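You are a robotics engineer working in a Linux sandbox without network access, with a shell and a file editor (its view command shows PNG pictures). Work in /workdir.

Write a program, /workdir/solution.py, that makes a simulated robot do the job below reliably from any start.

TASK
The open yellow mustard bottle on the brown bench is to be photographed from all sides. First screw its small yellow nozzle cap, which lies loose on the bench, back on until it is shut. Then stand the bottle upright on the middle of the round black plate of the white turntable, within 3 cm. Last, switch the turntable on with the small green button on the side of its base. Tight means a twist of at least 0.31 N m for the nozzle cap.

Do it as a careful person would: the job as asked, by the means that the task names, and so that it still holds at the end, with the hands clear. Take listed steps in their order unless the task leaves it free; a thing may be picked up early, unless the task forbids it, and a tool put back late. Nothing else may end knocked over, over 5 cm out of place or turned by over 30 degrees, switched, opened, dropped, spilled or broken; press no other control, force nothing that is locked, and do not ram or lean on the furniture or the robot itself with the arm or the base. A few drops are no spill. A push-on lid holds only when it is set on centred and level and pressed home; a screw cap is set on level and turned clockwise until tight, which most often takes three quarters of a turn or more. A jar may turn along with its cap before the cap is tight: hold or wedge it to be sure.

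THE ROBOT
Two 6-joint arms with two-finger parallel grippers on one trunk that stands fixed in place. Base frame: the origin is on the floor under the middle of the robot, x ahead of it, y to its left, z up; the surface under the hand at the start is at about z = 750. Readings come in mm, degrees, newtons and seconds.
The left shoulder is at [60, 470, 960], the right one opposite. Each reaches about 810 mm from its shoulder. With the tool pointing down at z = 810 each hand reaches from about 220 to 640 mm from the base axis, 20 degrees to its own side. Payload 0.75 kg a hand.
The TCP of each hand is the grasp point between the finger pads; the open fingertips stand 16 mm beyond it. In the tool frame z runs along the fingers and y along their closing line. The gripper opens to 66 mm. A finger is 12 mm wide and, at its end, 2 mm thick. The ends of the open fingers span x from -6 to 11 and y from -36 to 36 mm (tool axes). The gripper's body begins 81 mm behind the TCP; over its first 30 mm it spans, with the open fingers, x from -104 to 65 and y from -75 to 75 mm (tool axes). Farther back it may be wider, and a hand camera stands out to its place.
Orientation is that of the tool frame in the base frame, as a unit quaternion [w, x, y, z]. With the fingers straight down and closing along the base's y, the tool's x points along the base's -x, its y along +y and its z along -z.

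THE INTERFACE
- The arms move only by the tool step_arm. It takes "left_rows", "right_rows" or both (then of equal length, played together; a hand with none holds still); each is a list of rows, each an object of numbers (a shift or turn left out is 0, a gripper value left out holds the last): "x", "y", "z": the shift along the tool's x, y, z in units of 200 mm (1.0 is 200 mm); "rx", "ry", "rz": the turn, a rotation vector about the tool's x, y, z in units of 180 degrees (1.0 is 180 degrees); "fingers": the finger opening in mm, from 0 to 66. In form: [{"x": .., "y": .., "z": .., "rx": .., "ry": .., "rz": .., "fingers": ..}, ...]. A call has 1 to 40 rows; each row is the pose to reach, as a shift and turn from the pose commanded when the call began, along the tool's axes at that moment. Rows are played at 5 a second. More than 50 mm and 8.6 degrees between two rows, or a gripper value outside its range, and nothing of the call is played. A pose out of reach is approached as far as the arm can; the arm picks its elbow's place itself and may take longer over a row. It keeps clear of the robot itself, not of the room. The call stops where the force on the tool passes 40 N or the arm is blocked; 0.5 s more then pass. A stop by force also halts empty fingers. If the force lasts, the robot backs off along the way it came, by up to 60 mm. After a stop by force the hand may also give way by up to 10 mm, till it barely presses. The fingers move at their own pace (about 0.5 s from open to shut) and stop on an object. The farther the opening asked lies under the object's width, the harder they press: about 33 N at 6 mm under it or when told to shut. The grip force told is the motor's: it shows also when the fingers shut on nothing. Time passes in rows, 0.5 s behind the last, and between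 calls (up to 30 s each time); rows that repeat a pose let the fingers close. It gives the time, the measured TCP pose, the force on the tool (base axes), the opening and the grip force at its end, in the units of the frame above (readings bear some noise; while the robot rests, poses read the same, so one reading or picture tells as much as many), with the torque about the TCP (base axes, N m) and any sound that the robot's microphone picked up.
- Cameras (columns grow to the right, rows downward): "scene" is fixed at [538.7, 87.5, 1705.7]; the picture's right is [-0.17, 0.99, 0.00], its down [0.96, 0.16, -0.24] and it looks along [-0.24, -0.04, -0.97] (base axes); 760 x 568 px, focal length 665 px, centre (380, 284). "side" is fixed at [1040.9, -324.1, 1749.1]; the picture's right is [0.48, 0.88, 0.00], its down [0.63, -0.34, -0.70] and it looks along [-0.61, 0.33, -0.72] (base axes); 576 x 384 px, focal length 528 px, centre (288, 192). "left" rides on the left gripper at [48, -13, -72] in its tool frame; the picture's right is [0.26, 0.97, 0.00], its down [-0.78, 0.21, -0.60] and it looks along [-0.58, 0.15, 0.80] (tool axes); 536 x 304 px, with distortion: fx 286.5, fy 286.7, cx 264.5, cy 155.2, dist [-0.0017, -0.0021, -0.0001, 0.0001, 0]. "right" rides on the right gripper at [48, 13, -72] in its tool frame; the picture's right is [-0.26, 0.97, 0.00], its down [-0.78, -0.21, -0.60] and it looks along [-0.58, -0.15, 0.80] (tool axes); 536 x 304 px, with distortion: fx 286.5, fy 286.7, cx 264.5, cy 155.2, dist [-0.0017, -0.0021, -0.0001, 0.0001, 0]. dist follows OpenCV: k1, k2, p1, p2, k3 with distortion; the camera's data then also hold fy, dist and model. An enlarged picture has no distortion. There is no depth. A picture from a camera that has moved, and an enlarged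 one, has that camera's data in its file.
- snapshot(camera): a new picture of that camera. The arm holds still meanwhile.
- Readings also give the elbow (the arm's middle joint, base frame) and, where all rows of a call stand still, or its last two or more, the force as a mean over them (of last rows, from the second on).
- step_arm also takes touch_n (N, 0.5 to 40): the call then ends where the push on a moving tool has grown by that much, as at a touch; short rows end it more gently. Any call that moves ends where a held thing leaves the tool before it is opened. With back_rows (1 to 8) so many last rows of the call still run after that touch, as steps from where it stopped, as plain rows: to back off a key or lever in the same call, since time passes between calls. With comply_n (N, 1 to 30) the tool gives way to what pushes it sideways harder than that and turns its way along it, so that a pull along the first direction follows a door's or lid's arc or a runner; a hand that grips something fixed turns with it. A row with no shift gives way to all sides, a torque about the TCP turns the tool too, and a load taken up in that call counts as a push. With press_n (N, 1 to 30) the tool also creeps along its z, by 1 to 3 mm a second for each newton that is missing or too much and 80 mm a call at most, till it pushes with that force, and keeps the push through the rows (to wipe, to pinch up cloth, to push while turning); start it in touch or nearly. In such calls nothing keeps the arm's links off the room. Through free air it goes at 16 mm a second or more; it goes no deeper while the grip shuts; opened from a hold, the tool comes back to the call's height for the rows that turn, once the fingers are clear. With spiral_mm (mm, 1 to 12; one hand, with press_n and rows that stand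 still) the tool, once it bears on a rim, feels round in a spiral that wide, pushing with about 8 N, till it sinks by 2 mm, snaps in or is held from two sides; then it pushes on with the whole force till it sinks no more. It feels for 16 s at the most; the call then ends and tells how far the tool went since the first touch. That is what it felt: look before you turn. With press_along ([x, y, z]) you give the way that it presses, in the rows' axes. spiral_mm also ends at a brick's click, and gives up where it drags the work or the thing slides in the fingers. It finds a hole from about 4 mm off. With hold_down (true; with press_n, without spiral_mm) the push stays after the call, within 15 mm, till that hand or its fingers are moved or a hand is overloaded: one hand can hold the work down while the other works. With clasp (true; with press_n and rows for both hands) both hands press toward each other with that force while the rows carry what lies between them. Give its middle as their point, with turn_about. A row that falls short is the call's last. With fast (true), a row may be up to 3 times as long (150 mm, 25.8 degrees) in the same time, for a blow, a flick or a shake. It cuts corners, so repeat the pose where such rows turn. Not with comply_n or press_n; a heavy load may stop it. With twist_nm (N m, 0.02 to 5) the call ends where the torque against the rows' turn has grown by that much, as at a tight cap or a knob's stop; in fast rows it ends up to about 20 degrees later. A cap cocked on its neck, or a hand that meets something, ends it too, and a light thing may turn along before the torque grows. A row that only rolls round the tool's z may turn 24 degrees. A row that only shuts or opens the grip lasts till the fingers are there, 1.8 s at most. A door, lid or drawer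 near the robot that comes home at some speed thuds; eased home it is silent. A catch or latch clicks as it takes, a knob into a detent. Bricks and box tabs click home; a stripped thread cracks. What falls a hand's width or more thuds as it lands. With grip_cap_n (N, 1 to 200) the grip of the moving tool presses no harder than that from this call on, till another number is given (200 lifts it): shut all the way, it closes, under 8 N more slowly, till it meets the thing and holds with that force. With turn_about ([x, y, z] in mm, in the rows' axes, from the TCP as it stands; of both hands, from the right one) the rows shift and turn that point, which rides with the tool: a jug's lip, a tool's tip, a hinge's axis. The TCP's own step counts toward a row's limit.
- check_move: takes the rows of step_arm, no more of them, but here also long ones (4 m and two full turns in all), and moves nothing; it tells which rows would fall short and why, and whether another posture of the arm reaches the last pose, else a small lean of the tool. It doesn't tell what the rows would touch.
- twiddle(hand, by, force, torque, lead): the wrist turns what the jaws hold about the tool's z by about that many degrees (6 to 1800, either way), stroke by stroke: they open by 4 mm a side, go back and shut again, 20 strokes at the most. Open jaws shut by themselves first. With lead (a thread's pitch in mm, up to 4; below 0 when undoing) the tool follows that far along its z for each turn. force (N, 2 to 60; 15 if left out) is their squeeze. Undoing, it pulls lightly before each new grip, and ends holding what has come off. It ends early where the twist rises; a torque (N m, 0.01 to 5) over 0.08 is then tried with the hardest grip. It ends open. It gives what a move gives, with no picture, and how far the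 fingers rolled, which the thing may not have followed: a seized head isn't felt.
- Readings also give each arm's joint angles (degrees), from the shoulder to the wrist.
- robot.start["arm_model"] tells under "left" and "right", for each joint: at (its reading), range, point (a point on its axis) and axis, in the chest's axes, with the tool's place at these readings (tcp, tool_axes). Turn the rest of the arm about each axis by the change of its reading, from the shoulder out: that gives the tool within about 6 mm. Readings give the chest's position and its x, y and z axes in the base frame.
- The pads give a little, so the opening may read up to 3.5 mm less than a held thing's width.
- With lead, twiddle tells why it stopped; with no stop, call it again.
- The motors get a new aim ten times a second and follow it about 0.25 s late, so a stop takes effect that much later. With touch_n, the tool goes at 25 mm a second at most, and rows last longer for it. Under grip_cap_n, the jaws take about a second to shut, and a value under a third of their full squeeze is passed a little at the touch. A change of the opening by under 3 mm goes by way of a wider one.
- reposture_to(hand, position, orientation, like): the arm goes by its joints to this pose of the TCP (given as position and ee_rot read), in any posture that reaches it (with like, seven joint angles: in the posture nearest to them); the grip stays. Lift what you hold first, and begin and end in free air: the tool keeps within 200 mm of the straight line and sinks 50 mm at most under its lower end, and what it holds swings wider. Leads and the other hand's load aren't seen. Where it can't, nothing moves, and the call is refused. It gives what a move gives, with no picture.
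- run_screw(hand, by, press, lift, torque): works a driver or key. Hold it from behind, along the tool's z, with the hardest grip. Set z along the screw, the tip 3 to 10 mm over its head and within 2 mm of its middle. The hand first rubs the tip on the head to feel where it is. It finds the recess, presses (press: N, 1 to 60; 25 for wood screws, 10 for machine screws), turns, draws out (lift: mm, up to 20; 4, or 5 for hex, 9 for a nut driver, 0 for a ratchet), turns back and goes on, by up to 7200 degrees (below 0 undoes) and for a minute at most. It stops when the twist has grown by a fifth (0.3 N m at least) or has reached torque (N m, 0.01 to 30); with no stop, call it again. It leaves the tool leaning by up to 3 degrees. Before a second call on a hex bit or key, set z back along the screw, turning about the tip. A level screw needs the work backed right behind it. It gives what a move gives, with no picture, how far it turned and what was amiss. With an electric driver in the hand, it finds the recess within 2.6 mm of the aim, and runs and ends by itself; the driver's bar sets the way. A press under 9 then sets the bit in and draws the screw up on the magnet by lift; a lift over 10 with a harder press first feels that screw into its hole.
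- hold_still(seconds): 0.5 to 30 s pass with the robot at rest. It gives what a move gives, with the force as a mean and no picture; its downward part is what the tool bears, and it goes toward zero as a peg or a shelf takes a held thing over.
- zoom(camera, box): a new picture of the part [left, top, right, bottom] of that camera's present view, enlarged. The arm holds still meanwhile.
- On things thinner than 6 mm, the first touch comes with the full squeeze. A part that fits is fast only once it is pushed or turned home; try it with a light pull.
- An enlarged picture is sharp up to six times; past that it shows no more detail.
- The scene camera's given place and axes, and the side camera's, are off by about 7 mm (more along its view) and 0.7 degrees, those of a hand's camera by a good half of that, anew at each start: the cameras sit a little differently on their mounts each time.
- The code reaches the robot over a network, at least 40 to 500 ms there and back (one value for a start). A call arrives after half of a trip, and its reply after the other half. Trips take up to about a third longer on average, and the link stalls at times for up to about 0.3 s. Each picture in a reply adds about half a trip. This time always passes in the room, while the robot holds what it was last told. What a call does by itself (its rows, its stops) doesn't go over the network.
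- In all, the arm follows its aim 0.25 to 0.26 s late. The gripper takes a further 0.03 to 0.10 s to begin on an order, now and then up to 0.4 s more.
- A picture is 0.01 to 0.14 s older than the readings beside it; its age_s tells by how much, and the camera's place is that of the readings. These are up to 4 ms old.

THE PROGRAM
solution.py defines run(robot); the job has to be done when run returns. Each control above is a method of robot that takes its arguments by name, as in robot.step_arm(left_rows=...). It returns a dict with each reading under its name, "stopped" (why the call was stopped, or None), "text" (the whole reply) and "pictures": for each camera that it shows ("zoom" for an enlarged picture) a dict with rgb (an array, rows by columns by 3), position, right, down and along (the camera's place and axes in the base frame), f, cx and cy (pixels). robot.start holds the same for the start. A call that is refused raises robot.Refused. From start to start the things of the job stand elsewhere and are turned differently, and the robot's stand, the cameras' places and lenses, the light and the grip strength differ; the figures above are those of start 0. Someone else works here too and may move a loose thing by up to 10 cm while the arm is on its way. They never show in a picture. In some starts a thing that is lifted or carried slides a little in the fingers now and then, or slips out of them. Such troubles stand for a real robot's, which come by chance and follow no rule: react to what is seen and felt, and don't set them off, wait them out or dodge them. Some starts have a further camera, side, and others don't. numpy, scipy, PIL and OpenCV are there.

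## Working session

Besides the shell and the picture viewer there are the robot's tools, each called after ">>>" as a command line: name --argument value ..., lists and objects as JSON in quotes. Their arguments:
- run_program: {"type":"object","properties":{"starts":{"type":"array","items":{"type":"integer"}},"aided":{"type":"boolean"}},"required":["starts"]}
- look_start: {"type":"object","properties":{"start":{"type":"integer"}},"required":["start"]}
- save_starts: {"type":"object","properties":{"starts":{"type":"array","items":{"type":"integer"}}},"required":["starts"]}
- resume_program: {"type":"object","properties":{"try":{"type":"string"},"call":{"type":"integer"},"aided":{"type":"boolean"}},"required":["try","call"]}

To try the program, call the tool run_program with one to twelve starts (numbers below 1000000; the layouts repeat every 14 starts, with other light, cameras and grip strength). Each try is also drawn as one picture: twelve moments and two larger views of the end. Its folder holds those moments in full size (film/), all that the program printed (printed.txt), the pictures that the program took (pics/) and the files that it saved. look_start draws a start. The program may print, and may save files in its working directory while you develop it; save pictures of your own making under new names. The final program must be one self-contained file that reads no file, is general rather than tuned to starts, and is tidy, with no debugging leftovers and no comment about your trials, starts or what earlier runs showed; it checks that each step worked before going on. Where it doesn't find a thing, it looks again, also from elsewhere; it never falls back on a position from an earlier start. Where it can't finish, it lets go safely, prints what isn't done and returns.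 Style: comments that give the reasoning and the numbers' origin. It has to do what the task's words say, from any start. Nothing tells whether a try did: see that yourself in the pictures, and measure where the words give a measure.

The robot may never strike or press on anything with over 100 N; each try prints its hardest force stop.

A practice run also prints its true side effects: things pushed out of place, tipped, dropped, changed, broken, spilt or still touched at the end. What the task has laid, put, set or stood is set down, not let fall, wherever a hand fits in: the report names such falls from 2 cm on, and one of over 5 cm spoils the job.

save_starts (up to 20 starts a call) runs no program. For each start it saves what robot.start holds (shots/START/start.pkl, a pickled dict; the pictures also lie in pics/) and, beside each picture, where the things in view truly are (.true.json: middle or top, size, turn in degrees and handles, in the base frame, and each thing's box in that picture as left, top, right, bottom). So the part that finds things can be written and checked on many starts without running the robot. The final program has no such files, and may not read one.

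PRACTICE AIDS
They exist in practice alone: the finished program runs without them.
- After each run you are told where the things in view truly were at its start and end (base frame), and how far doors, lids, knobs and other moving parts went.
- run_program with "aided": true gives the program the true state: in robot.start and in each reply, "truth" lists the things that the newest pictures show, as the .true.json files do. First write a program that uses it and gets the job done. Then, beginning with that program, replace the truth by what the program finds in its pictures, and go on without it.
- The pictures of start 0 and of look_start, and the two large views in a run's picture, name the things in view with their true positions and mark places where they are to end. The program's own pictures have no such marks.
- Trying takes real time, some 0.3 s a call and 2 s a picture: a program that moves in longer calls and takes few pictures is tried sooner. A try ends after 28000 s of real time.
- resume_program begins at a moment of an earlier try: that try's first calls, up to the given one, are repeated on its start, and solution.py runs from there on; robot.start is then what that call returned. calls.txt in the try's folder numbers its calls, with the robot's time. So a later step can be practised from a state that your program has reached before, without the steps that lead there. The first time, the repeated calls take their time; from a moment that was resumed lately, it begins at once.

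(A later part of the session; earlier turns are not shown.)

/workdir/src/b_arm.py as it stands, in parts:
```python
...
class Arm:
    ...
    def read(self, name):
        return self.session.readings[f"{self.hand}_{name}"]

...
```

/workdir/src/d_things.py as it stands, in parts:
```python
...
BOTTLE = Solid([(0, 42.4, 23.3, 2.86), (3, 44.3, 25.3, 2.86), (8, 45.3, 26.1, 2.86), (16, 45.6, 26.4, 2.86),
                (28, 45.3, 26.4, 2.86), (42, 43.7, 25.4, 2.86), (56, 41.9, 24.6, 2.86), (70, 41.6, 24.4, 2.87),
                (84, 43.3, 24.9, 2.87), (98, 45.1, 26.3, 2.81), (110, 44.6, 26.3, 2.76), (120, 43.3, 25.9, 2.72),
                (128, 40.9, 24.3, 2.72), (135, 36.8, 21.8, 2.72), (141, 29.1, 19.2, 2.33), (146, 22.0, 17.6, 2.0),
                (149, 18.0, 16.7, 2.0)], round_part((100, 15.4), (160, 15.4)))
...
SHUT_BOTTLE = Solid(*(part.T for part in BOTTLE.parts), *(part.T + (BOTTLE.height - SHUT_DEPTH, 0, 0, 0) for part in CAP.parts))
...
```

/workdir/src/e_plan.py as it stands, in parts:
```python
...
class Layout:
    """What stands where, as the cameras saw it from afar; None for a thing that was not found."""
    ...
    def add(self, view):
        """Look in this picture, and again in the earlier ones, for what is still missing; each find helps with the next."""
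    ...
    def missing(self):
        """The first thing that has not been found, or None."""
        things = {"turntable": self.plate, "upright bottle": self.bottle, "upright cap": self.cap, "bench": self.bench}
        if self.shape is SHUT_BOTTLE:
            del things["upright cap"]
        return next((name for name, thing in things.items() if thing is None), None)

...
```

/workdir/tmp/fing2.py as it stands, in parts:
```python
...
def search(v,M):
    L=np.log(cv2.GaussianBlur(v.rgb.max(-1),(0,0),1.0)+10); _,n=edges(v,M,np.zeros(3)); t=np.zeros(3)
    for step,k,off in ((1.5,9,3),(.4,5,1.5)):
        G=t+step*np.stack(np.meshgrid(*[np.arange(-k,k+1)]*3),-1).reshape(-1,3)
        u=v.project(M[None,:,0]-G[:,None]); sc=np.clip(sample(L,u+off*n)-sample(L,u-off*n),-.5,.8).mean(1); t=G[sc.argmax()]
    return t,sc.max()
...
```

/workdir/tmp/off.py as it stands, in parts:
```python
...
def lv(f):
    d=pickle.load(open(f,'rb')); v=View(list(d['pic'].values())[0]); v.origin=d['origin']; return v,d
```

```bash
cd /workdir && sed -n 251,480p src/g_*.py; cat tmp/res.py
```

```text
                return bottle
            hand.play([hand.command] * 3, press_n=5, spiral_mm=4)
            hand.command = hand.pose
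            dtruth(self.session, "spiralled")  # DEV
            if seated():
                return bottle
            hand.go(shifted(hand.pose, 15 * UP), step=6)
        raise Setback("the cap does not go over the neck")

    def fetch_cap(self, cap, bottle):
        """Bring the cap from the bench onto the neck and end gripping it squarely; returns the bottle's pose."""
        hand = self.right
        held = self.grasp_cap(cap)
        home = hand.pose
        try:
            hand.carry(shifted(home, 40 * UP))
            firm = composed(hand.pose, held)
            now = find_near(hand.look(), CAP, firm, spread(3, 8, 10, 0.1))
            dlog("   cap in-hand", None if now is None else (now[0] - firm[0], round(between(now[1], firm[1]))))  # DEV
            if now is not None and firm[0][2] - now[0][2] > 6:  # of the 10 mm of skirt between the fingers
                raise Setback("the cap slides in the fingers")
            hand.go(aloft(home))
            bottle = self.seat_cap(held, bottle)
        except Setback:
            dtruth(self.session, "setback")  # DEV
            if hand.read("opening") > 5:  # put it back, also if it only hangs by its nozzle
                with suppress(Setback):
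                    if apart(hand.pose, home) > 20:
                        hand.swing_to(aloft(home), home)
                    hand.go(shifted(home, 40 * UP))
                hand.touch_down(hand.pose[0][2] - home[0][2] + 20, 4)
            raise
        self.seated, self.screwed = True, 0.0
        # After a slip the fingertips have too little of the 12 mm skirt, or the wrist's axis is not the thread's.
        square = over(bottle, -SEAT_DEPTH)
        dlog("square", hand.pose[0] - square[0], round(between(hand.pose[1], square[1]), 1))  # DEV
        if hand.pose[0][2] > square[0][2] + 3.5 or between(hand.pose[1], square[1]) > 6:
            hand.let_go()
            return self.grip_seated_cap(bottle)
        return bottle

    def reach_seated_cap(self, bottle):
        hand = self.right
        self.come(hand, gate(bottle))
        hand.way_out = [over(bottle, 65), gate(bottle)]
        self.seated = False  # until the fingers have proved it
        for gap, doubt in ((65, spread(10, 3, 0.02, 2)), (35, spread(4, 2, 0.02, 2)), (15, spread(3, 1, 0.02, 1))):
            hand.go(over(bottle, gap), step=12)
            bottle = hand.locate(SHUT_BOTTLE, bottle, doubt)
        bottle = self.grip_seated_cap(bottle)
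        self.seated = True
        return bottle

    def grip_seated_cap(self, bottle):
        """Close the open right hand, which is just over it, squarely round the cap on the neck, and bear on it a little."""
        hand, heading, cap = self.right, heading_of(bottle), neck(bottle, -SEAT_DEPTH)

        def aim():
            nonlocal cap, bottle
            cap, bottle = self.see_both(cap, bottle, 3, 1)
            return hand.toward(shifted(over(bottle, 0), cap[0] - neck(bottle)[0]), bottle, heading)

        hand.steer(aim, (1.5, 1.5, 2), 2)
        hand.close(*CAP_WIDTHS, "cap")
        hand.touch_down(4, 3)
        dtruth(self.session, f"squared {hand.grip}")  # DEV
        return bottle

    def stroke(self, running):
        """Turn the gripped cap clockwise until it is tight or the wrist is near its end; returns the greatest twist.

        The readings hold the wrist's own friction too, so twists count from those in `running`, where the cap ran free.
        """
        hand, twists, creep = self.right, [0.0, 0.0], 0
        # The wrist ends at 175 degrees, and fingers that close further are rolling off the cap.
        while hand.joints[5] < 165 and hand.read("opening") > hand.grip - 1.2 and len(twists) < 45:
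            before = hand.joints[5]
            # Against a tight cap the wrist gains 0.18 N m a degree and stops 0.25 s late: at a degree a row that is 0.2 N m.
            stopped = hand.roll(1.0, 1.0) if creep else hand.roll(min(20, 168 - before), 1.0, twist_nm=0.15)
            self.screwed += hand.joints[5] - before
            twist = -np.dot(hand.read("wrist_torque"), hand.pose[1][:, 2])
            dlog("   roll", round(self.screwed, 1), hand.pose[0], "tw", round(twist, 2), "lag", round(hand.lag[5], 2), hand.read("opening"), stopped or "")  # DEV
            if stopped or twist > 0.25:
                creep = 7
            elif creep:
                creep -= 1
            else:
                running.append(twist)
            twists.append(twist - np.median(running))
            if np.mean(twists[-2:]) > AMPLY_TIGHT:
                break
        return np.convolve(twists, (0.5, 0.5)).max()

    def screw(self, bottle):
        """Turn the gripped cap until it is tight, taking it anew by sight for each stroke."""
        hand, running, bound, firm = self.right, [0.1], False, False
        for _ in range(10):
            start = hand.joints[5]
            most = self.stroke(running)
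            if most > TIGHT and self.screwed < 200 and not bound:
                # Shut takes three quarters of a turn or more, so it is cocked. Turned back and let go, it rights itself.
                bound, self.screwed = True, self.screwed - hand.joints[5] + start
                hand.roll(start - hand.joints[5], 4.0)
            elif most > AMPLY_TIGHT or (most > TIGHT + 0.07 and firm):  # a weak grip slips early, so it must prove it twice
                return
            else:
                firm = most > TIGHT + 0.07
            hand.let_go()
            hand.roll(start - hand.joints[5], 8.0)
            bottle = self.grip_seated_cap(bottle)
        raise Setback("the cap does not get tight")

    def shut_bottle(self, layout):
        bottle, cap, margin = layout.capping()
        dlog("capping margin", np.round(margin))  # DEV
        if margin < 12:
            way, better = layout.move_for(layout.workplaces())
            dlog("better", np.round(better))  # DEV
            if way is not None and better > max(margin + 8, 0):
                return self.move_bottle(layout, way)
            if margin < -10:
                raise Setback("there is no place where both hands get at the bottle")
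        seen = self.sight(layout.shape, broadside(bottle))
        self.right.park()
        self.grasp_bottle(self.left, layout.shape, bottle, HOLD_PITCH)
        self.left.touch_down(10, 5)
        dtruth(self.session, "pressed")  # DEV
        self.screw(self.reach_seated_cap(seen) if self.seated else self.fetch_cap(cap, seen))
        dtruth(self.session, "tight")  # DEV
        self.tight = True

    # ------------------------------------------------------------ the button

    def press_button(self, layout):
        for button, name, pitch in layout.button_presses():
            hand, touch = self.hands[name], button_touch(button, pitch)
            high, look, *_ = button_way_in(touch)
            dlog("press", name, pitch, button[0])  # DEV
            self.come(hand, high, touch)
            hand.go(look)
            button = find_button(hand.look(), button)
            if button is not None:
                break
            hand.park()
        else:
            raise Setback("the green button is on no side of the base that a hand reaches")

        def aim(back, up=0.0):
            nonlocal button
            button = find_button(hand.look(), button)
            if button is None:
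                raise Setback("the green button is lost from view")
            return backed(button_touch(button, pitch), back, up)

        # Shut fingers hide the button, so they stay open until the hand is lined up.
        hand.way_out = [backed(button_touch(button, pitch), 60, 70)]
        hand.go(backed(button_touch(button, pitch), 45, 25), step=15)
        hand.go(aim(22, 2), step=10)
        hand.steer(lambda: aim(20), (3.5, 3, 3.5), 3, tries=4)
        hand.fingers(0)
        hand.go(backed(button_touch(button, pitch), 12), step=6)
        # The button gives at about 4 N and the turntable slides away at 8, so the push ends at the click.
        for _ in range(14):
            if self.session.heard("click") or hand.nudge(2 * button[1][:, 0]):
                break
            dlog("   push", hand.pose[0] - button_touch(button, pitch)[0])  # DEV
        hand.way_out.insert(0, backed(hand.pose, 25, 5))
        if not self.session.heard("click"):
            raise Setback("the button did not click")

    # ------------------------------------------------------------ the whole

    def clear(self):
        """Open both hands, whose loads have been set down, and take them away."""
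        for hand in (self.right, self.left):
            with suppress(Setback):
                if hand.grip is not None:
                    hand.let_go()
                hand.withdraw()
                if hand.read("opening") < OPEN - 5:
                    hand.fingers(OPEN)

    def advance(self):
        """Take the step that a fresh look calls for; False if there is none left."""
        layout = self.survey()
        if not self.tight:
            self.shut_bottle(layout)
            return True
        off_centre = apart(layout.bottle, layout.plate)
        dlog("off centre", round(off_centre))  # DEV
        self.turning = off_centre < PLATE_RADIUS and self.turns(layout)
        self.centred = off_centre < ON_CENTRE - (3 if self.turning else 10)  # the rest is for the camera's error
        if self.centred and self.turning:
            return False
        if self.centred or self.turning:  # a turning plate is stopped before the bottle is set right
            self.press_button(layout)
            return True
        way, margin = layout.move_for(layout.plate_places())
        dlog("plate margin", np.round(margin))  # DEV
        if way is not None and margin > -10:
            self.move_bottle(layout, way)
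        elif off_centre < ON_CENTRE - 3:  # near enough, since it cannot be bettered
            self.press_button(layout)
        else:
            raise Setback("no hand can bring the bottle to the plate")
        return True


def run(robot):
    job = Job(robot)
    dstart(job)  # DEV
    for _ in range(20):  # without setbacks it takes five or six steps
        job.approach = None
        try:
            if not job.advance():
                break
        except Setback as setback:
            print(f"Setback: {setback}.")
            dlog("SETBACK", setback)  # DEV
            if job.approach is not None:
                job.failed.append(job.approach)
        job.clear()
    for done, step in ((job.tight, "the cap is not screwed tight"), (job.centred, "the bottle is not on the plate's middle"),
                       (job.turning, "the turntable is not switched on")):
        if not done:
            print(f"Not done: {step}.")
import sys,glob,re
for d in sorted(glob.glob(f'/workdir/runs/{sys.argv[1]}_*'), key=lambda d:int(d.split('start')[-1])):
    L=open(d+'/log.txt').read().split('\n'); print('==',d.split('/')[-1], open(d+'/printed.txt').read().strip().replace('\n',' | ')[-400:])
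    out=[]
    for i,l in enumerate(L):
        n=l.split(']')[0][1:]; r=l.split(']',1)[-1].strip()
        if r.startswith('capping'): out.append('cm'+r.split()[-1])
        elif r.startswith('move'): w=r.split(); out.append(f'{n}:mv {w[1][0]}{w[2]} s{w[4]} l{w[5]}')
        elif r.startswith('SETBACK'): out.append(f'{n}:SB')
        elif r.startswith('off centre'): out.append('oc'+r.split()[-1])
        elif r.startswith('press '): out.append(f'{n}:press')
        elif r.startswith('TEXT'):
            t=r.split(' ',2)[2]
            if 'torque grew' in t: continue
            out.append(f'{n}:'+('spiral' if 'first touch' in t else t[:70]))
        elif r.startswith('tight') or r.startswith('T tight'):
            p=L[i-1].split(); out.append(f"{n}:tight {p[p.index('roll')+1]} {p[p.index('tw')+1]}")
    print('  ',', '.join(out))
```

```bash
cd /workdir && cat tmp/off.py && cat > tmp/t9b.py <<'EOF'
exec(open('/workdir/tmp/off.py').read())
import re
N=0
for d in sorted(glob.glob('runs/04[02]_*')):
    for l in open(d+'/log.txt'):
        if '] survey' in l and N%3==0:
            n=int(l[1:].split(']')[0]); v,D=lv(f'{d}/f{n:03d}.pkl')
            if 'scene' not in D['pic']: continue
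            L=Layout(BOTTLE if l.count('array')==3 else SHUT_BOTTLE,[]); L.add(v); A=[np.array(eval('['+a+']')) for a in re.findall(r'array\(\[([^]]*)\]',l)]
            if L.missing() or np.linalg.norm(L.bottle[0]-A[0])>2 or abs(len(L.clutter)-int(l.split()[-1]))>8: print(d[5:],n,L.missing(),None if L.bottle is None else (L.bottle[0]-A[0]).round(),len(L.clutter),l.split()[-1])
        N+='] survey' in l
EOF
timeout 500 python3 tmp/t9b.py
```

```text
import sys,glob,pickle,time,json,os
exec(''.join(open(f).read() for f in sorted(glob.glob('/workdir/src/[a-g]_*.py'))))
exec(open('/workdir/src/dev.py').read().replace("open('log.txt', 'w', buffering=1)","sys.stdout"))
def lv(f):
    d=pickle.load(open(f,'rb')); v=View(list(d['pic'].values())[0]); v.origin=d['origin']; return v,d
040_start122 201 None [-13.   9.  47.] 41 262
040_start122 207 None [-13.   9.  47.] 41 262
040_start122 212 None [-13.  10.  47.] 41 262
040_start122 217 None [-13.  10.  47.] 41 261
040_start122 223 None [-13.  10.  47.] 41 262
040_start122 228 None [-13.   9.  47.] 41 262
040_start122 233 None [-13.  10.  47.] 41 262
040_start122 239 None [-13.  10.  47.] 41 261
040_start122 244 None [-13.  10.  47.] 41 261
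040_start122 249 None [-13.   9.  47.] 41 262
040_start122 255 None [-13.   9.  47.] 41 262
040_start122 260 None [-13.  10.  47.] 41 261
040_start122 265 None [-13.   9.  47.] 41 261
040_start122 271 None [-13.  10.  47.] 41 260
040_start122 276 None [-13.  10.  47.] 41 262
040_start122 281 None [-13.   9.  47.] 41 262
040_start122 287 None [-13.   9.  47.] 41 262
040_start122 292 None [-13.  10.  47.] 41 262
040_start122 297 None [-13.   9.  47.] 41 261
040_start122 303 None [-13.   9.  47.] 41 262
040_start122 308 None [-13.   9.  47.] 41 262
040_start122 313 None [-13.   9.  47.] 41 262
040_start122 319 None [-13.  10.  47.] 41 261
040_start122 324 None [-13.  10.  47.] 41 261
040_start122 329 None [-13.   9.  47.] 41 261
040_start122 335 None [-13.  10.  47.] 41 261
```

>>> run_program --starts '[136,137,138,139,140,141,142,143,144,145,146,147]'

```text
start 136: the program ran to its end; ended at 392 s after 256 calls; force stops 0; side effects: none; picture: runs/044_start136/film.png
truly, at the start (base frame, mm): mustard bottle middle [316.0, -46.0, 830.0], turned 180.0 degrees; photo turntable top [520.0, 200.0, 797.0], turned 0.0 degrees; turntable button middle [423.0, 142.0, 769.0], slid to -0.0 (shut 0.0, open 2.0); nozzle cap middle [319.0, -130.0, 767.0], turned -180.0 degrees; turntable plate middle [520.0, 200.0, 793.0], turned to -0.0 degrees (shut 0.0, open 90.0); photo turntable middle [520.0, 200.0, 768.0], turned -90.0 degrees; soup can middle [539.0, -230.0, 801.0], turned 180.0 degrees; battery pack middle [626.0, 200.0, 769.0], turned -90.0 degrees
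truly, at the end (base frame, mm): mustard bottle middle [520.0, 189.0, 877.0], turned -122.0 degrees; photo turntable top [520.0, 200.0, 797.0], turned -56.0 degrees; turntable button middle [423.0, 142.0, 769.0], slid to -0.0 (shut 0.0, open 2.0); nozzle cap middle [520.0, 189.0, 966.0], turned 100.0 degrees
truly, parts that move: turntable button slides from 0 (shut) to 2 (open) mm: -0 at the start, -0 to 1.3 on the way, -0 at the end; turntable plate turns from 0 (shut) to 90 (open) degrees: -0 at the start, -0 to 185.1 on the way, 185.1 at the end

start 137: the program ran to its end; ended at 377 s after 240 calls; force stops 0; side effects: none; picture: runs/044_start137/film.png
truly, at the start (base frame, mm): mustard bottle middle [484.0, -122.0, 830.0], turned 180.0 degrees; photo turntable top [470.0, 100.0, 797.0], turned 0.0 degrees; turntable button middle [373.0, 42.0, 769.0], slid to -0.0 (shut 0.0, open 2.0); turntable plate middle [470.0, 100.0, 793.0], turned to -0.0 degrees (shut 0.0, open 90.0); photo turntable middle [470.0, 100.0, 768.0], turned -90.0 degrees; nozzle cap middle [341.0, -230.0, 767.0], turned 180.0 degrees; soup can middle [561.0, -330.0, 801.0], turned 180.0 degrees; battery pack middle [576.0, 100.0, 769.0], turned -90.0 degrees
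truly, at the end (base frame, mm): mustard bottle middle [474.0, 93.0, 877.0], turned -105.0 degrees; photo turntable top [470.0, 100.0, 797.0], turned -48.0 degrees; turntable button middle [373.0, 42.0, 769.0], slid to -0.0 (shut 0.0, open 2.0)
truly, parts that move: turntable button slides from 0 (shut) to 2 (open) mm: -0 at the start, -0 to 1.3 on the way, -0 at the end; turntable plate turns from 0 (shut) to 90 (open) degrees: -0 at the start, -0 to 189.4 on the way, 189.4 at the end

start 138: the program ran to its end; ended at 516 s after 290 calls; force stops 0; side effects: none; picture: runs/044_start138/film.png
truly, at the start (base frame, mm): mustard bottle middle [378.0, -150.0, 830.0], turned 180.0 degrees; photo turntable top [420.0, 100.0, 797.0], turned 0.0 degrees; turntable button middle [323.0, 42.0, 769.0], slid to -0.0 (shut 0.0, open 2.0); turntable plate middle [420.0, 100.0, 793.0], turned to -0.0 degrees (shut 0.0, open 90.0); photo turntable middle [420.0, 100.0, 768.0], turned -90.0 degrees; battery pack middle [526.0, 100.0, 769.0], turned -90.0 degrees; nozzle cap middle [417.0, -230.0, 767.0], turned 180.0 degrees; soup can middle [637.0, -330.0, 801.0], turned 180.0 degrees
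truly, at the end (base frame, mm): mustard bottle middle [432.0, 86.0, 877.0], turned -63.0 degrees; photo turntable top [420.0, 100.0, 797.0], turned -2.0 degrees; turntable button middle [323.0, 42.0, 769.0], slid to -0.0 (shut 0.0, open 2.0)
truly, parts that move: turntable button slides from 0 (shut) to 2 (open) mm: -0 at the start, -0 to 1 on the way, -0 at the end; turntable plate turns from 0 (shut) to 90 (open) degrees: -0 at the start, -0.1 to 196.5 on the way, 196.5 at the end
Setback: the right hand's load has slipped.

start 139: the program ran to its end; ended at 451 s after 317 calls; force stops 0; side effects: none; picture: runs/044_start139/film.png
truly, at the start (base frame, mm): mustard bottle middle [377.0, 12.0, 830.0], turned 180.0 degrees; photo turntable top [570.0, 150.0, 797.0], turned 0.0 degrees; turntable button middle [473.0, 92.0, 769.0], slid to -0.0 (shut 0.0, open 2.0); nozzle cap middle [351.0, -180.0, 767.0], turned 180.0 degrees; turntable plate middle [570.0, 150.0, 793.0], turned to -0.0 degrees (shut 0.0, open 90.0); photo turntable middle [570.0, 150.0, 768.0], turned -90.0 degrees
truly, at the end (base frame, mm): mustard bottle middle [566.0, 147.0, 877.0], turned -117.0 degrees; photo turntable top [570.0, 150.0, 797.0], turned -60.0 degrees; turntable button middle [473.0, 92.0, 769.0], slid to -0.0 (shut 0.0, open 2.0)
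truly, parts that move: turntable button slides from 0 (shut) to 2 (open) mm: -0 at the start, -0 to 1.6 on the way, -0 at the end; turntable plate turns from 0 (shut) to 90 (open) degrees: -0 at the start, -0 to 189.3 on the way, 189.3 at the end
Setback: the bottle is no longer where it was.
Setback: the bottle is no longer where it was.

start 140: the program ran to its end; ended at 458 s after 277 calls; force stops 0; side effects: none; picture: runs/044_start140/film.png
truly, at the start (base frame, mm): mustard bottle middle [573.0, 27.0, 830.0], turned 180.0 degrees; photo turntable top [470.0, 200.0, 797.0], turned 0.0 degrees; turntable button middle [373.0, 142.0, 769.0], slid to -0.0 (shut 0.0, open 2.0); nozzle cap middle [400.0, -98.0, 767.0], turned -180.0 degrees; turntable plate middle [470.0, 200.0, 793.0], turned to -0.0 degrees (shut 0.0, open 90.0); photo turntable middle [470.0, 200.0, 768.0], turned -90.0 degrees; soup can middle [620.0, -198.0, 801.0], turned 180.0 degrees; battery pack middle [576.0, 200.0, 769.0], turned -90.0 degrees
truly, at the end (base frame, mm): mustard bottle middle [472.0, 194.0, 877.0], turned 70.0 degrees; photo turntable top [470.0, 200.0, 797.0], turned -42.0 degrees; turntable button middle [373.0, 142.0, 769.0], slid to -0.0 (shut 0.0, open 2.0); nozzle cap middle [472.0, 194.0, 966.0], turned 45.0 degrees
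truly, parts that move: turntable button slides from 0 (shut) to 2 (open) mm: -0 at the start, -0 to 0.9 on the way, -0 at the end; turntable plate turns from 0 (shut) to 90 (open) degrees: -0 at the start, -0 to 182.1 on the way, 182.1 at the end

start 141: the program ran to its end; ended at 378 s after 279 calls; force stops 0; side effects: none; picture: runs/044_start141/film.png
truly, at the start (base frame, mm): mustard bottle middle [444.0, -171.0, 830.0], turned 180.0 degrees; photo turntable top [470.0, 100.0, 797.0], turned 0.0 degrees; turntable button middle [373.0, 42.0, 769.0], slid to -0.0 (shut 0.0, open 2.0); turntable plate middle [470.0, 100.0, 793.0], turned to -0.0 degrees (shut 0.0, open 90.0); photo turntable middle [470.0, 100.0, 768.0], turned -90.0 degrees; battery pack middle [576.0, 100.0, 769.0], turned -90.0 degrees; nozzle cap middle [299.0, -230.0, 767.0], turned 180.0 degrees; soup can middle [519.0, -330.0, 801.0], turned 180.0 degrees
truly, at the end (base frame, mm): mustard bottle middle [465.0, 91.0, 877.0], turned -145.0 degrees; photo turntable top [470.0, 100.0, 797.0], turned -69.0 degrees; turntable button middle [373.0, 42.0, 769.0], slid to -0.0 (shut 0.0, open 2.0); soup can middle [519.0, -330.0, 801.0], turned 180.0 degrees
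truly, parts that move: turntable button slides from 0 (shut) to 2 (open) mm: -0 at the start, -0 to 1 on the way, -0 at the end; turntable plate turns from 0 (shut) to 90 (open) degrees: -0 at the start, -0 to 175.1 on the way, 175.1 at the end

start 142: the program ran to its end; ended at 910 s after 688 calls; force stops 0; side effects: mustard bottle/cap on the floor; picture: runs/044_start142/film.png
truly, at the start (base frame, mm): mustard bottle middle [510.0, -114.0, 830.0], turned 180.0 degrees; photo turntable top [470.0, 150.0, 797.0], turned 0.0 degrees; turntable button middle [373.0, 92.0, 769.0], slid to -0.0 (shut 0.0, open 2.0); turntable plate middle [470.0, 150.0, 793.0], turned to -0.0 degrees (shut 0.0, open 90.0); photo turntable middle [470.0, 150.0, 768.0], turned -90.0 degrees; nozzle cap middle [400.0, -100.0, 767.0], turned 180.0 degrees; battery pack middle [576.0, 150.0, 769.0], turned -90.0 degrees; soup can middle [620.0, -200.0, 801.0], turned 180.0 degrees
truly, at the end (base frame, mm): mustard bottle middle [417.0, -98.0, 830.0], turned -43.0 degrees; photo turntable top [470.0, 150.0, 797.0], turned 0.0 degrees; turntable button middle [373.0, 92.0, 769.0], slid to -0.0 (shut 0.0, open 2.0); turntable plate middle [470.0, 150.0, 793.0], turned to -0.0 degrees (shut 0.0, open 90.0); photo turntable middle [470.0, 150.0, 768.0], turned -90.0 degrees; battery pack middle [576.0, 150.0, 769.0], turned -90.0 degrees; soup can middle [620.0, -200.0, 801.0], turned 180.0 degrees
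truly, parts that move: turntable button slides from 0 (shut) to 2 (open) mm: -0 at the start, -0 to -0 on the way, -0 at the end; turntable plate turns from 0 (shut) to 90 (open) degrees: -0 at the start, -0 to -0 on the way, -0 at the end
Setback: the right arm was stopped: stopped (right hand): the held thing left the tool; the commanded pose is now the measured one.
Setback: no camera finds the upright cap.
Setback: the right fingers did not close on the cap.
Setback: no camera finds the upright cap.
Setback: the right fingers did not close on the cap.
Setback: no camera finds the upright cap.
Setback: the right fingers did not close on the cap.
Setback: no camera finds the upright cap.
Setback: the right fingers did not close on the cap.
Setback: no camera finds the upright cap.
Setback: the right fingers did not close on the cap.
Setback: no camera finds the upright cap.
Setback: the right fingers did not close on the cap.
Setback: no camera finds the upright cap.
Not done: the cap is not screwed tight.
Not done: the bottle is not on the plate's middle.
Not done: the turntable is not switched on.

start 143: the program ran to its end; ended at 405 s after 242 calls; force stops 0; side effects: none; picture: runs/044_start143/film.png
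truly, at the start (base frame, mm): mustard bottle middle [420.0, 56.0, 830.0], turned 180.0 degrees; photo turntable top [420.0, 200.0, 797.0], turned 0.0 degrees; turntable plate middle [420.0, 200.0, 793.0], turned to -0.0 degrees (shut 0.0, open 90.0); photo turntable middle [420.0, 200.0, 768.0], turned -90.0 degrees; battery pack middle [526.0, 200.0, 769.0], turned -90.0 degrees; nozzle cap middle [350.0, -188.0, 767.0], turned -180.0 degrees; soup can middle [570.0, -288.0, 801.0], turned 180.0 degrees
truly, at the end (base frame, mm): mustard bottle middle [429.0, 197.0, 877.0], turned 91.0 degrees; photo turntable top [420.0, 200.0, 797.0], turned -33.0 degrees; turntable button middle [323.0, 142.0, 769.0], slid to -0.0 (shut 0.0, open 2.0); nozzle cap middle [429.0, 197.0, 966.0], turned 37.0 degrees
truly, parts that move: turntable plate turns from 0 (shut) to 90 (open) degrees: -0 at the start, -0 to 187.9 on the way, 187.9 at the end; turntable button slides from 0 (shut) to 2 (open) mm: -0 at the start, -0 to 0.9 on the way, -0 at the end

start 144: the program ran to its end; ended at 480 s after 287 calls; force stops 0; side effects: none; picture: runs/044_start144/film.png
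truly, at the start (base frame, mm): mustard bottle middle [563.0, -51.0, 830.0], turned 180.0 degrees; photo turntable top [470.0, 200.0, 797.0], turned 0.0 degrees; turntable button middle [373.0, 142.0, 769.0], slid to -0.0 (shut 0.0, open 2.0); turntable plate middle [470.0, 200.0, 793.0], turned to -0.0 degrees (shut 0.0, open 90.0); photo turntable middle [470.0, 200.0, 768.0], turned -90.0 degrees; battery pack middle [576.0, 200.0, 769.0], turned -90.0 degrees; nozzle cap middle [400.0, -99.0, 767.0], turned -180.0 degrees
truly, at the end (base frame, mm): mustard bottle middle [477.0, 192.0, 877.0], turned -88.0 degrees; photo turntable top [470.0, 200.0, 797.0], turned -14.0 degrees; turntable button middle [373.0, 142.0, 769.0], slid to -0.0 (shut 0.0, open 2.0); nozzle cap middle [477.0, 192.0, 966.0], turned 113.0 degrees
truly, parts that move: turntable button slides from 0 (shut) to 2 (open) mm: -0 at the start, -0 to 2 on the way, -0 at the end; turntable plate turns from 0 (shut) to 90 (open) degrees: -0 at the start, -0.8 to 205 on the way, 205 at the end
Setback: the bottle slides in the fingers.

start 145: the program ran to its end; ended at 370 s after 259 calls; force stops 0; side effects: none; picture: runs/044_start145/film.png
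truly, at the start (base frame, mm): mustard bottle middle [370.0, 26.0, 830.0], turned 180.0 degrees; photo turntable top [520.0, 200.0, 797.0], turned 0.0 degrees; turntable button middle [423.0, 142.0, 769.0], slid to -0.0 (shut 0.0, open 2.0); turntable plate middle [520.0, 200.0, 793.0], turned to -0.0 degrees (shut 0.0, open 90.0); photo turntable middle [520.0, 200.0, 768.0], turned -90.0 degrees; nozzle cap middle [308.0, -130.0, 767.0], turned 180.0 degrees; battery pack middle [626.0, 200.0, 769.0], turned -90.0 degrees; soup can middle [528.0, -230.0, 801.0], turned 180.0 degrees
truly, at the end (base frame, mm): mustard bottle middle [520.0, 193.0, 877.0], turned 52.0 degrees; photo turntable top [520.0, 200.0, 797.0], turned -68.0 degrees; turntable button middle [423.0, 142.0, 769.0], slid to -0.0 (shut 0.0, open 2.0); nozzle cap middle [520.0, 193.0, 966.0], turned 17.0 degrees
truly, parts that move: turntable button slides from 0 (shut) to 2 (open) mm: -0 at the start, -0 to 1.5 on the way, -0 at the end; turntable plate turns from 0 (shut) to 90 (open) degrees: -0 at the start, -0 to 178.6 on the way, 178.6 at the end

start 146: the program ran to its end; ended at 559 s after 299 calls; force stops 0; side effects: none; picture: runs/044_start146/film.png
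truly, at the start (base frame, mm): mustard bottle middle [389.0, -147.0, 830.0], turned 180.0 degrees; photo turntable top [470.0, 150.0, 797.0], turned 0.0 degrees; turntable button middle [373.0, 92.0, 769.0], slid to -0.0 (shut 0.0, open 2.0); turntable plate middle [470.0, 150.0, 793.0], turned to -0.0 degrees (shut 0.0, open 90.0); photo turntable middle [470.0, 150.0, 768.0], turned -90.0 degrees; nozzle cap middle [400.0, -245.0, 767.0], turned -180.0 degrees; battery pack middle [576.0, 150.0, 769.0], turned -90.0 degrees
truly, at the end (base frame, mm): mustard bottle middle [476.0, 145.0, 877.0], turned -27.0 degrees; photo turntable top [470.0, 150.0, 797.0], turned 24.0 degrees; turntable button middle [373.0, 92.0, 769.0], slid to -0.0 (shut 0.0, open 2.0); nozzle cap middle [476.0, 145.0, 966.0], turned -153.0 degrees
truly, parts that move: turntable button slides from 0 (shut) to 2 (open) mm: -0 at the start, -0 to 1.3 on the way, -0 at the end; turntable plate turns from 0 (shut) to 90 (open) degrees: -0 at the start, -2.4 to 226.4 on the way, 226.4 at the end
Setback: the bottle slides in the fingers.

start 147: the program ran to its end; ended at 409 s after 258 calls; force stops 0; side effects: none; picture: runs/044_start147/film.png
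truly, at the start (base frame, mm): mustard bottle middle [391.0, -55.0, 830.0], turned 180.0 degrees; photo turntable top [470.0, 150.0, 797.0], turned 0.0 degrees; turntable button middle [373.0, 92.0, 769.0], slid to -0.0 (shut 0.0, open 2.0); nozzle cap middle [287.0, -180.0, 767.0], turned -180.0 degrees; turntable plate middle [470.0, 150.0, 793.0], turned to -0.0 degrees (shut 0.0, open 90.0); photo turntable middle [470.0, 150.0, 768.0], turned -90.0 degrees; soup can middle [507.0, -280.0, 801.0], turned 180.0 degrees; battery pack middle [576.0, 150.0, 769.0], turned -90.0 degrees
truly, at the end (base frame, mm): mustard bottle middle [475.0, 140.0, 877.0], turned -87.0 degrees; photo turntable top [470.0, 150.0, 797.0], turned -33.0 degrees; turntable button middle [373.0, 92.0, 769.0], slid to -0.0 (shut 0.0, open 2.0); soup can middle [507.0, -280.0, 801.0], turned 180.0 degrees; nozzle cap middle [475.0, 140.0, 966.0], turned 69.0 degrees
truly, parts that move: turntable button slides from 0 (shut) to 2 (open) mm: -0 at the start, -0 to 1.5 on the way, -0 at the end; turntable plate turns from 0 (shut) to 90 (open) degrees: -0 at the start, -0.2 to 195.8 on the way, 195.8 at the end
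```

```bash
cd /workdir && python3 tmp/res.py 044 | cut -c1-420; grep -n "SETBACK" runs/044_start142/log.txt | head -3; n=$(grep -n SETBACK runs/044_start142/log.txt | head -1 | cut -d: -f1); sed -n "$((n-45)),$((n+8))p" runs/044_start142/log.txt | cut -c1-220
```

```text
== 044_start136 
   cm-22.0, 5:mv r70 s0 l30, cm19.0, 168:tight 367.5 0.67, oc290, 179:mv l40 s0 l90, oc9, 234:press, 248:heard: click, oc11
== 044_start137 
   cm-63.0, 6:mv r55 s0 l30, cm38.0, 152:tight 356.5 0.64, oc224, 164:mv l25 s0 l90, oc7, 218:press, 232:heard: click, oc9
== 044_start138 Setback: the right hand's load has slipped.
   cm-58.0, 6:mv r55 s0 l30, 33:SB, cm-19.0, 37:mv r55 s0 l30, cm27.0, 198:tight 367.4 0.63, oc251, 209:mv l25 s0 l90, oc17, 267:press, 282:heard: click, oc18
== 044_start139 Setback: the bottle is no longer where it was. | Setback: the bottle is no longer where it was.
   cm-22.0, 5:mv r55 s0 l30, cm25.0, 58:SB, cm25.0, 74:SB, cm1.0, 78:mv r55 s0 l30, cm30.0, 225:tight 356.1 0.67, oc261, 236:mv l40 s40 l90, oc3, 293:press, 309:heard: click, oc6
== 044_start140 
   cm-147.0, 6:mv l10 s80 l30, cm14.0, 112:spiral, 189:tight 379.9 0.68, oc252, 200:mv l40 s0 l90, oc6, 255:press, 269:heard: click, oc7
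== 044_start141 
   cm-94.0, 6:mv r70 s0 l30, cm35.0, 194:tight 360.6 0.65, oc210, 205:mv l40 s0 l90, oc8, 256:press, 271:heard: click, oc12
== 044_start142 close on the cap. | Setback: no camera finds the upright cap. | Setback: the right fingers did not close on the cap. | Setback: no camera finds the upright cap. | Setback: the right fingers did not close on the cap. | Setback: no camera finds the upright cap. | Not done: the cap is not screwed tight. | Not done: the bottle is not on the plate's middle. | Not done: the turntable is not switched on.
   cm-62.0, 6:mv r55 s0 l90, cm8.0, 99:heard: thud | stopped (right hand): the held thing left the tool; the , 99:SB, 100:heard: thud, 127:SB, cm10.0, 128:mv l40 s0 l30, cm37.0, 196:SB, 224:SB, cm36.0, 258:SB, 286:SB, cm1.0, 287:mv l25 s40 l30, cm42.0, 356:SB, 384:SB, cm42.0, 420:SB, 448:SB, cm1.0, 449:mv r40 s0 l30, cm31.0, 517:SB, cm-23.0, 542:mv l55 s120 l30, 597:SB, cm12.0, 631:SB, 659:SB, cm1.0, 660:mv l10 s0 l3
== 044_start143 
   cm-78.0, 6:mv l55 s0 l30, cm24.0, 151:tight 356.4 0.68, oc266, 163:mv l40 s0 l90, oc9, 219:press, 234:heard: click, oc10
== 044_start144 Setback: the bottle slides in the fingers.
   cm-80.0, 6:mv r55 s80 l30, 32:SB, cm-36.0, 36:mv r70 s0 l30, cm27.0, 194:tight 350.6 0.63, oc248, 205:mv l40 s0 l90, oc10, 263:press, 279:heard: click, oc9
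== 044_start145 
   cm-26.0, 6:mv l55 s0 l30, cm19.0, 168:tight 357.7 0.65, oc281, 179:mv l40 s0 l90, oc6, 237:press, 251:heard: click, oc7
== 044_start146 Setback: the bottle slides in the fingers.
   cm-58.0, 5:mv r70 s0 l30, cm41.0, 99:spiral, 166:tight 350.7 0.7, oc272, 178:mv l25 s40 l90, 213:SB, oc246, 217:mv l25 s0 l90, oc8, 274:press, 291:heard: click, oc8
== 044_start147 
   cm-8.0, 7:mv r55 s0 l30, cm23.0, 168:tight 351.0 0.67, oc207, 180:mv l25 s0 l90, oc10, 234:press, 250:heard: click, oc11
122:[99] SETBACK the right arm was stopped: stopped (right hand): the held thing left the tool; the commanded pose is now the measured one
147:[127] SETBACK no camera finds the upright cap
231:[196] SETBACK the right fingers did not close on the cap
[63] capping margin 8.0
[63] better 11.0
[64]    mv r [ 253.5  -51.9 1054.2] err [ 1.4 -1.8 -5.8] [-0.6  0.3 -0.6] q [ 65  22  61   0  98 -97] 66.4 
[65]    mv r [ 332.9   -2.8 1012.3] err [-0.9 -0.3 -0.7] [-0.1  0.1 -0.1] q [  60   44   31    0  105 -103] 66.4 
[66]     fit bottle [0.9, 0.9] [273.  -12.2 755.2] up [4.2 0.8] hd 71
[67]    mv r [340.  -25.2 984.2] err [ 0.6  0.3 -3.6] [-0.5  0.1  0.2] q [  57   40   44    3  100 -104] 66.4 
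[68]     fit bottle [1.0, 1.0] [275.2 -10.4 756.9] up [4.6 0.8] hd 71
[69]    mv r [341.7 -23.8 971.3] err [0.1 0.4 1.9] [ 0.1 -0.1  0.2] q [  56   40   46    3   97 -104] 66.4 
[70]     fit bottle [0.99, 1.0] [276.3 -10.1 756.9] up [4.5 0.8] hd 71
[71]    mv r [ 251.8  -49.8 1059.9] err [-0.3  0.3 -0.1] [0.2 0.1 0.1] q [ 65  21  61   0  98 -98] 66.4 
[72]    mv r [ 262.  -519.2 1076.9] err [ 2.   0.8 -3.1] [0.1 1.1 0.9] q [-14 -28 113   0  96   1] 66.4 
[73]    mv l [ 321.   132.4 1059.3] err [ 0.2 -0.9 -0.7] [ 0.3 -0.2  0. ] q [ 25   7 114 -95 -78  60] 66.0 
[74]    mv l [322.3 133.8 867.3] err [ 1.5  0.5 -1. ] [-0.2 -0.3  0.5] q [ 25  35 119 -87 -77  26] 66.0 
[75]     fit bottle [0.98, 0.98] [276.8   0.9 747. ] up [-1.2 -0.1] hd -108
[76]    mv l [311.1  89.6 844. ] err [ 7.3 -2.4  3.3] [-0.1 -0.7  0. ] q [ 32  40 115 -81 -74  23] 66.0 
[77]     fit bottle [0.82, 0.61] [275.8   0.1 746. ] up [-0.4 -0.1] hd -108
[78]    mv l [296.   63.  827.8] err [ 0.4  0.4 -1.7] [ 0.  -0.2  0.1] q [ 37  43 113 -76 -73  23] 66.0 
[79]     fit bottle [0.95, 0.94] [276.   -2.7 746.6] up [-0.3  0.4] hd -108
[79]      steer [-2.4  0.8  1.7] [ 0.4 -0.6  0. ]
[80]    mv l [285.1  27.4 830.5] err [-0.7  0.1  0.8] [-0.2 -0.2  0.2] q [ 42  44 110 -72 -71  24] 66.0 
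[81]     fit bottle [0.82, 0.82] [276.4  -3.9 746.2] up [-0.3  0.4] hd -108
[82]    mv l [275.   -6.6 829.1] err [-0.4  0.7 -0.2] [-0.  -0.1 -0.3] q [ 46  46 105 -70 -68  27] 66.0 
[82]    before closing
[83]    closed 50.1
[84]      down [276.8  -9.5 828.7] 5.8 [-4.6, 6.8, 10.4] [-0.   0.3 -0.5  0.  -0.1 -0.4] 
[84]    pressed
[85]    mv r [ 338.7  -84.3 1053.6] err [ 0.7 -2.  -6.4] [-0.9  0.5 -0.2] q [ 54  26  55   0 100  55] 66.4 
[86]    mv r [337.6 -82.6 897.4] err [-0.4 -0.3 -0.6] [-0.2  0.1  0.1] q [54 28 81  0 71 55] 66.4 
[87]     fit cap [1.0, 1.0] [ 388.  -114.4  745.2] up [0.7 0.4] hd -1
[88]    mv r [ 347.5 -114.   802.8] err [ 1.3 -0.4 -0.3] [ 0.5 -0.5  0.1] q [51 33 93  0 54 52] 66.4 
[89]     fit cap [1.0, 1.0] [ 398.7 -115.7  747.1] up [2. 0.] hd -1
[90]    mv r [ 402.3 -115.5  789.5] err [-0.6  0.2  0.5] [-0.1  0.1 -0.1] q [45 41 80  2 60 46] 66.4 
[91]     fit cap [1.0, 1.0] [ 399.8 -109.3  751.2] up [ 4.5 -0.9] hd -1
[92]    mv r [ 405.8 -109.3  769.2] err [-0.1  0.6  0.2] [-0.1  0.   0.3] q [45 45 77  4 61 43] 66.4 
[93]     fit cap [1.0, 1.0] [ 401.  -108.9  751.7] up [ 4.9 -1. ] hd -1
[93]      steer [ 0.3  0.  -0.1] [-0.3  0.3  0.3]
[94]    closed 35.8
[95]     fit cap [0.99, 0.99] [ 401.5 -109.6  752.2] up [ 4.8 -1.2] hd -1
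[96]    mv r [ 405.6 -110.4  805.8] err [-1.  -0.8 -3.4] [-0.3  0.6  0.2] q [45 42 76  4 66 43] 35.8 
[97]     fit cap [0.99, 0.99] [ 400.8 -110.7  789.1] up [ 5.  -0.8] hd -1
[97]    cap in-hand (array([ 0.4, -0.1,  0.3]), 0)
[98]    mv r [ 405.8 -110.3 1063.7] err [-0.8 -0.7  3.7] [ 0.3 -0.5 -0.4] q [ 45  35  38   4 110  47] 35.4 
[99]    TEXT reposture_to heard: thud | stopped (right hand): the held thing left the tool; the commanded pose is now the measured one
[99]    mv r [ 294.1  -72.7 1050.8] err [50.1 -0.1 -9.2] [ -3.5  -0.  -48.2] q [ 60  24  59   0 101 -53] 0.1 stopped (right hand): the held thing left the tool; the commanded pose is now the measured one
[99]    setback
[99] SETBACK the right arm was stopped: stopped (right hand): the held thing left the tool; the commanded pose is now the measured one
[100]    TEXT step_arm heard: thud
[104]    mv l [314.7 116.9 873.6] err [ 0.9 -1.   8.4] [-1.1  0.1  0.5] q [ 28  35 119 -85 -78  26] 65.8 
[106]    mv r [ 261.3 -519.7 1076.8] err [ 1.3  0.3 -3.2] [0.2 1.  0.6] q [-14 -28 113   0  96   1] 66.1 
[107]    mv l [ 261.   520.5 1071.2] err [ 1.   0.5 -8.8] [-0.2  1.6  0.1] q [-14 -28 114   0  95   1] 65.8 
[108] survey (array([286.,   9., 750.]), 73) None (array([463., 166., 797.]), 0) 0
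[109] survey (array([286.,   9., 750.]), 73) None (array([463., 166., 797.]), 0) 0
[110]    mv r [ 251.  -172.1 1115.3] err [ 1.  -2.1 -4.7] [-0.4  0.1 -0.1] q [ 56   3  76   2 106  32] 66.1 
[112]    mv r [ 261.8 -519.4 1077. ] err [ 1.8  0.6 -3. ] [ 0.2  1.  -0.1] q [-14 -28 113   0  96   1] 66.1 
```

View /workdir/runs/044_start142/film.png

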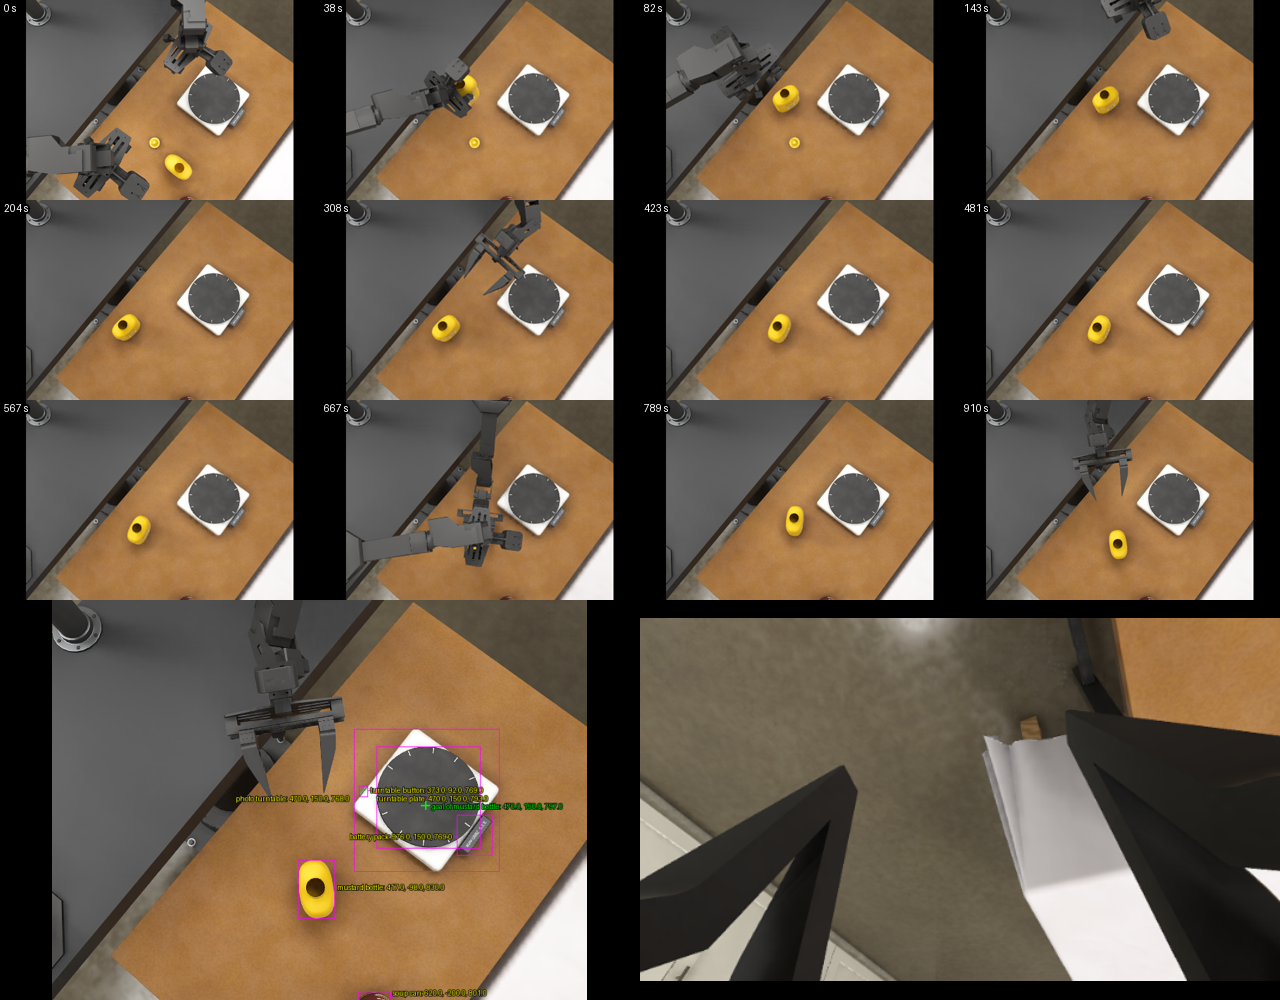

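```bash
cd /workdir && cat > tmp/capst.py <<'EOF'
import sys,glob,re
for d in sorted(glob.glob('/workdir/runs/0[34]*_*')):
    try: L=open(d+'/log.txt').read().split('\n')
    except: continue
    for i,l in enumerate(L):
        m=re.search(r'closed (3\d\.\d)',l)
        if m:
            ops=[];held=[]
            for k in L[i+1:i+40]:
                if ' mv r' in k: ops.append(re.search(r'\] ([\d.]+) ?(stopped.*|[a-z].*)?$',k).group(1))
                if ' held [' in k: held.append(re.findall(r'\[([^]]*)\]',k)[1:3])
                if 'down' in k or 'SETBACK' in k: break
            hz=[float(h[0].split()[2]) for h in held]
            sus=len(set(ops))>1 or (hz and max(hz)>20.5)
            print(d.split('/')[-1],m.group(1),' '.join(ops) if len(set(ops))>1 else 'same',hz[:1]+hz[-1:], held[-1][1] if held else '') if sus or len(sys.argv)>1 else None
EOF
python3 tmp/capst.py; python3 tmp/capst.py all | wc -l
```

```text
032_start2 35.5 35.5 35.5 35.6 35.5 35.5 35.5 35.5 35.5 [] 
034_start1 35.7 35.7 35.7 35.8 35.7 35.7 35.8 35.8 35.8 [] 
035_start100 35.5 35.3 35.3 35.3 35.3 35.5 35.4 35.4 35.4 [] 
035_start101 35.9 35.9 35.8 35.8 35.7 35.8 35.8 35.8 35.8 [] 
035_start109 35.9 35.9 35.9 35.8 35.8 35.8 35.8 35.8 35.8 [] 
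036_start0 36.1 36.1 36.1 35.4 35.4 35.4 35.4 [] 
036_start0 35.5 35.5 35.5 35.5 35.5 35.5 35.6 [] 
036_start109 36.0 36.0 36.0 35.9 35.9 35.9 35.9 [] 
036_start109 35.7 35.7 35.7 35.6 35.6 35.6 35.6 [] 
037_start0 35.4 36.7 35.7 35.7 35.7 35.7 35.7 35.7 [16.6, 16.6] -0.2  0.1
037_start109 35.7 35.7 35.6 35.7 35.7 35.7 35.7 35.7 [23.4, 24.9] -0.7  0.2
037_start2 35.8 35.8 35.7 35.7 35.4 35.4 35.4 35.4 [25.1, 27.0]  0.5 -0.4
040_start116 35.7 35.7 35.7 35.7 35.2 35.5 35.5 35.5 [16.8, 17.0] -0.3 -0.3
040_start118 36.1 36.1 35.8 35.8 35.8 35.8 35.8 35.8 [18.1, 18.8] 0.1 0.3
040_start122 35.6 35.6 35.6 35.6 35.6 35.6 35.6 35.7 [19.0, 19.8] -0.3  0.1
042_start126 35.7 36.5 35.5 35.4 35.4 35.4 35.4 35.4 [16.8, 17.4] -0.3 -1.1
042_start129 35.8 35.8 35.7 35.7 35.7 35.7 35.7 35.7 [16.7, 17.0] -0.6 -0.3
042_start131 35.9 35.9 35.8 35.9 35.8 35.8 35.8 35.8 [18.6, 18.7] -0.4  0.1
042_start133 35.7 same [21.7, 23.7] -0.8 -0.2
043_start131 36.0 36.0 36.0 36.0 36.0 35.8 35.8 35.8 35.8 [] 
044_start138 35.8 same [22.0, 22.6] -1.  -0.5
044_start142 35.8 35.8 35.4 0.1 [] 
044_start146 35.6 35.6 36.1 36.1 36.1 36.1 36.1 36.1 [15.8, 16.0]  0.2 -0.4
044_start147 35.8 same [20.1, 21.3]  9.7 -1.5
81
```

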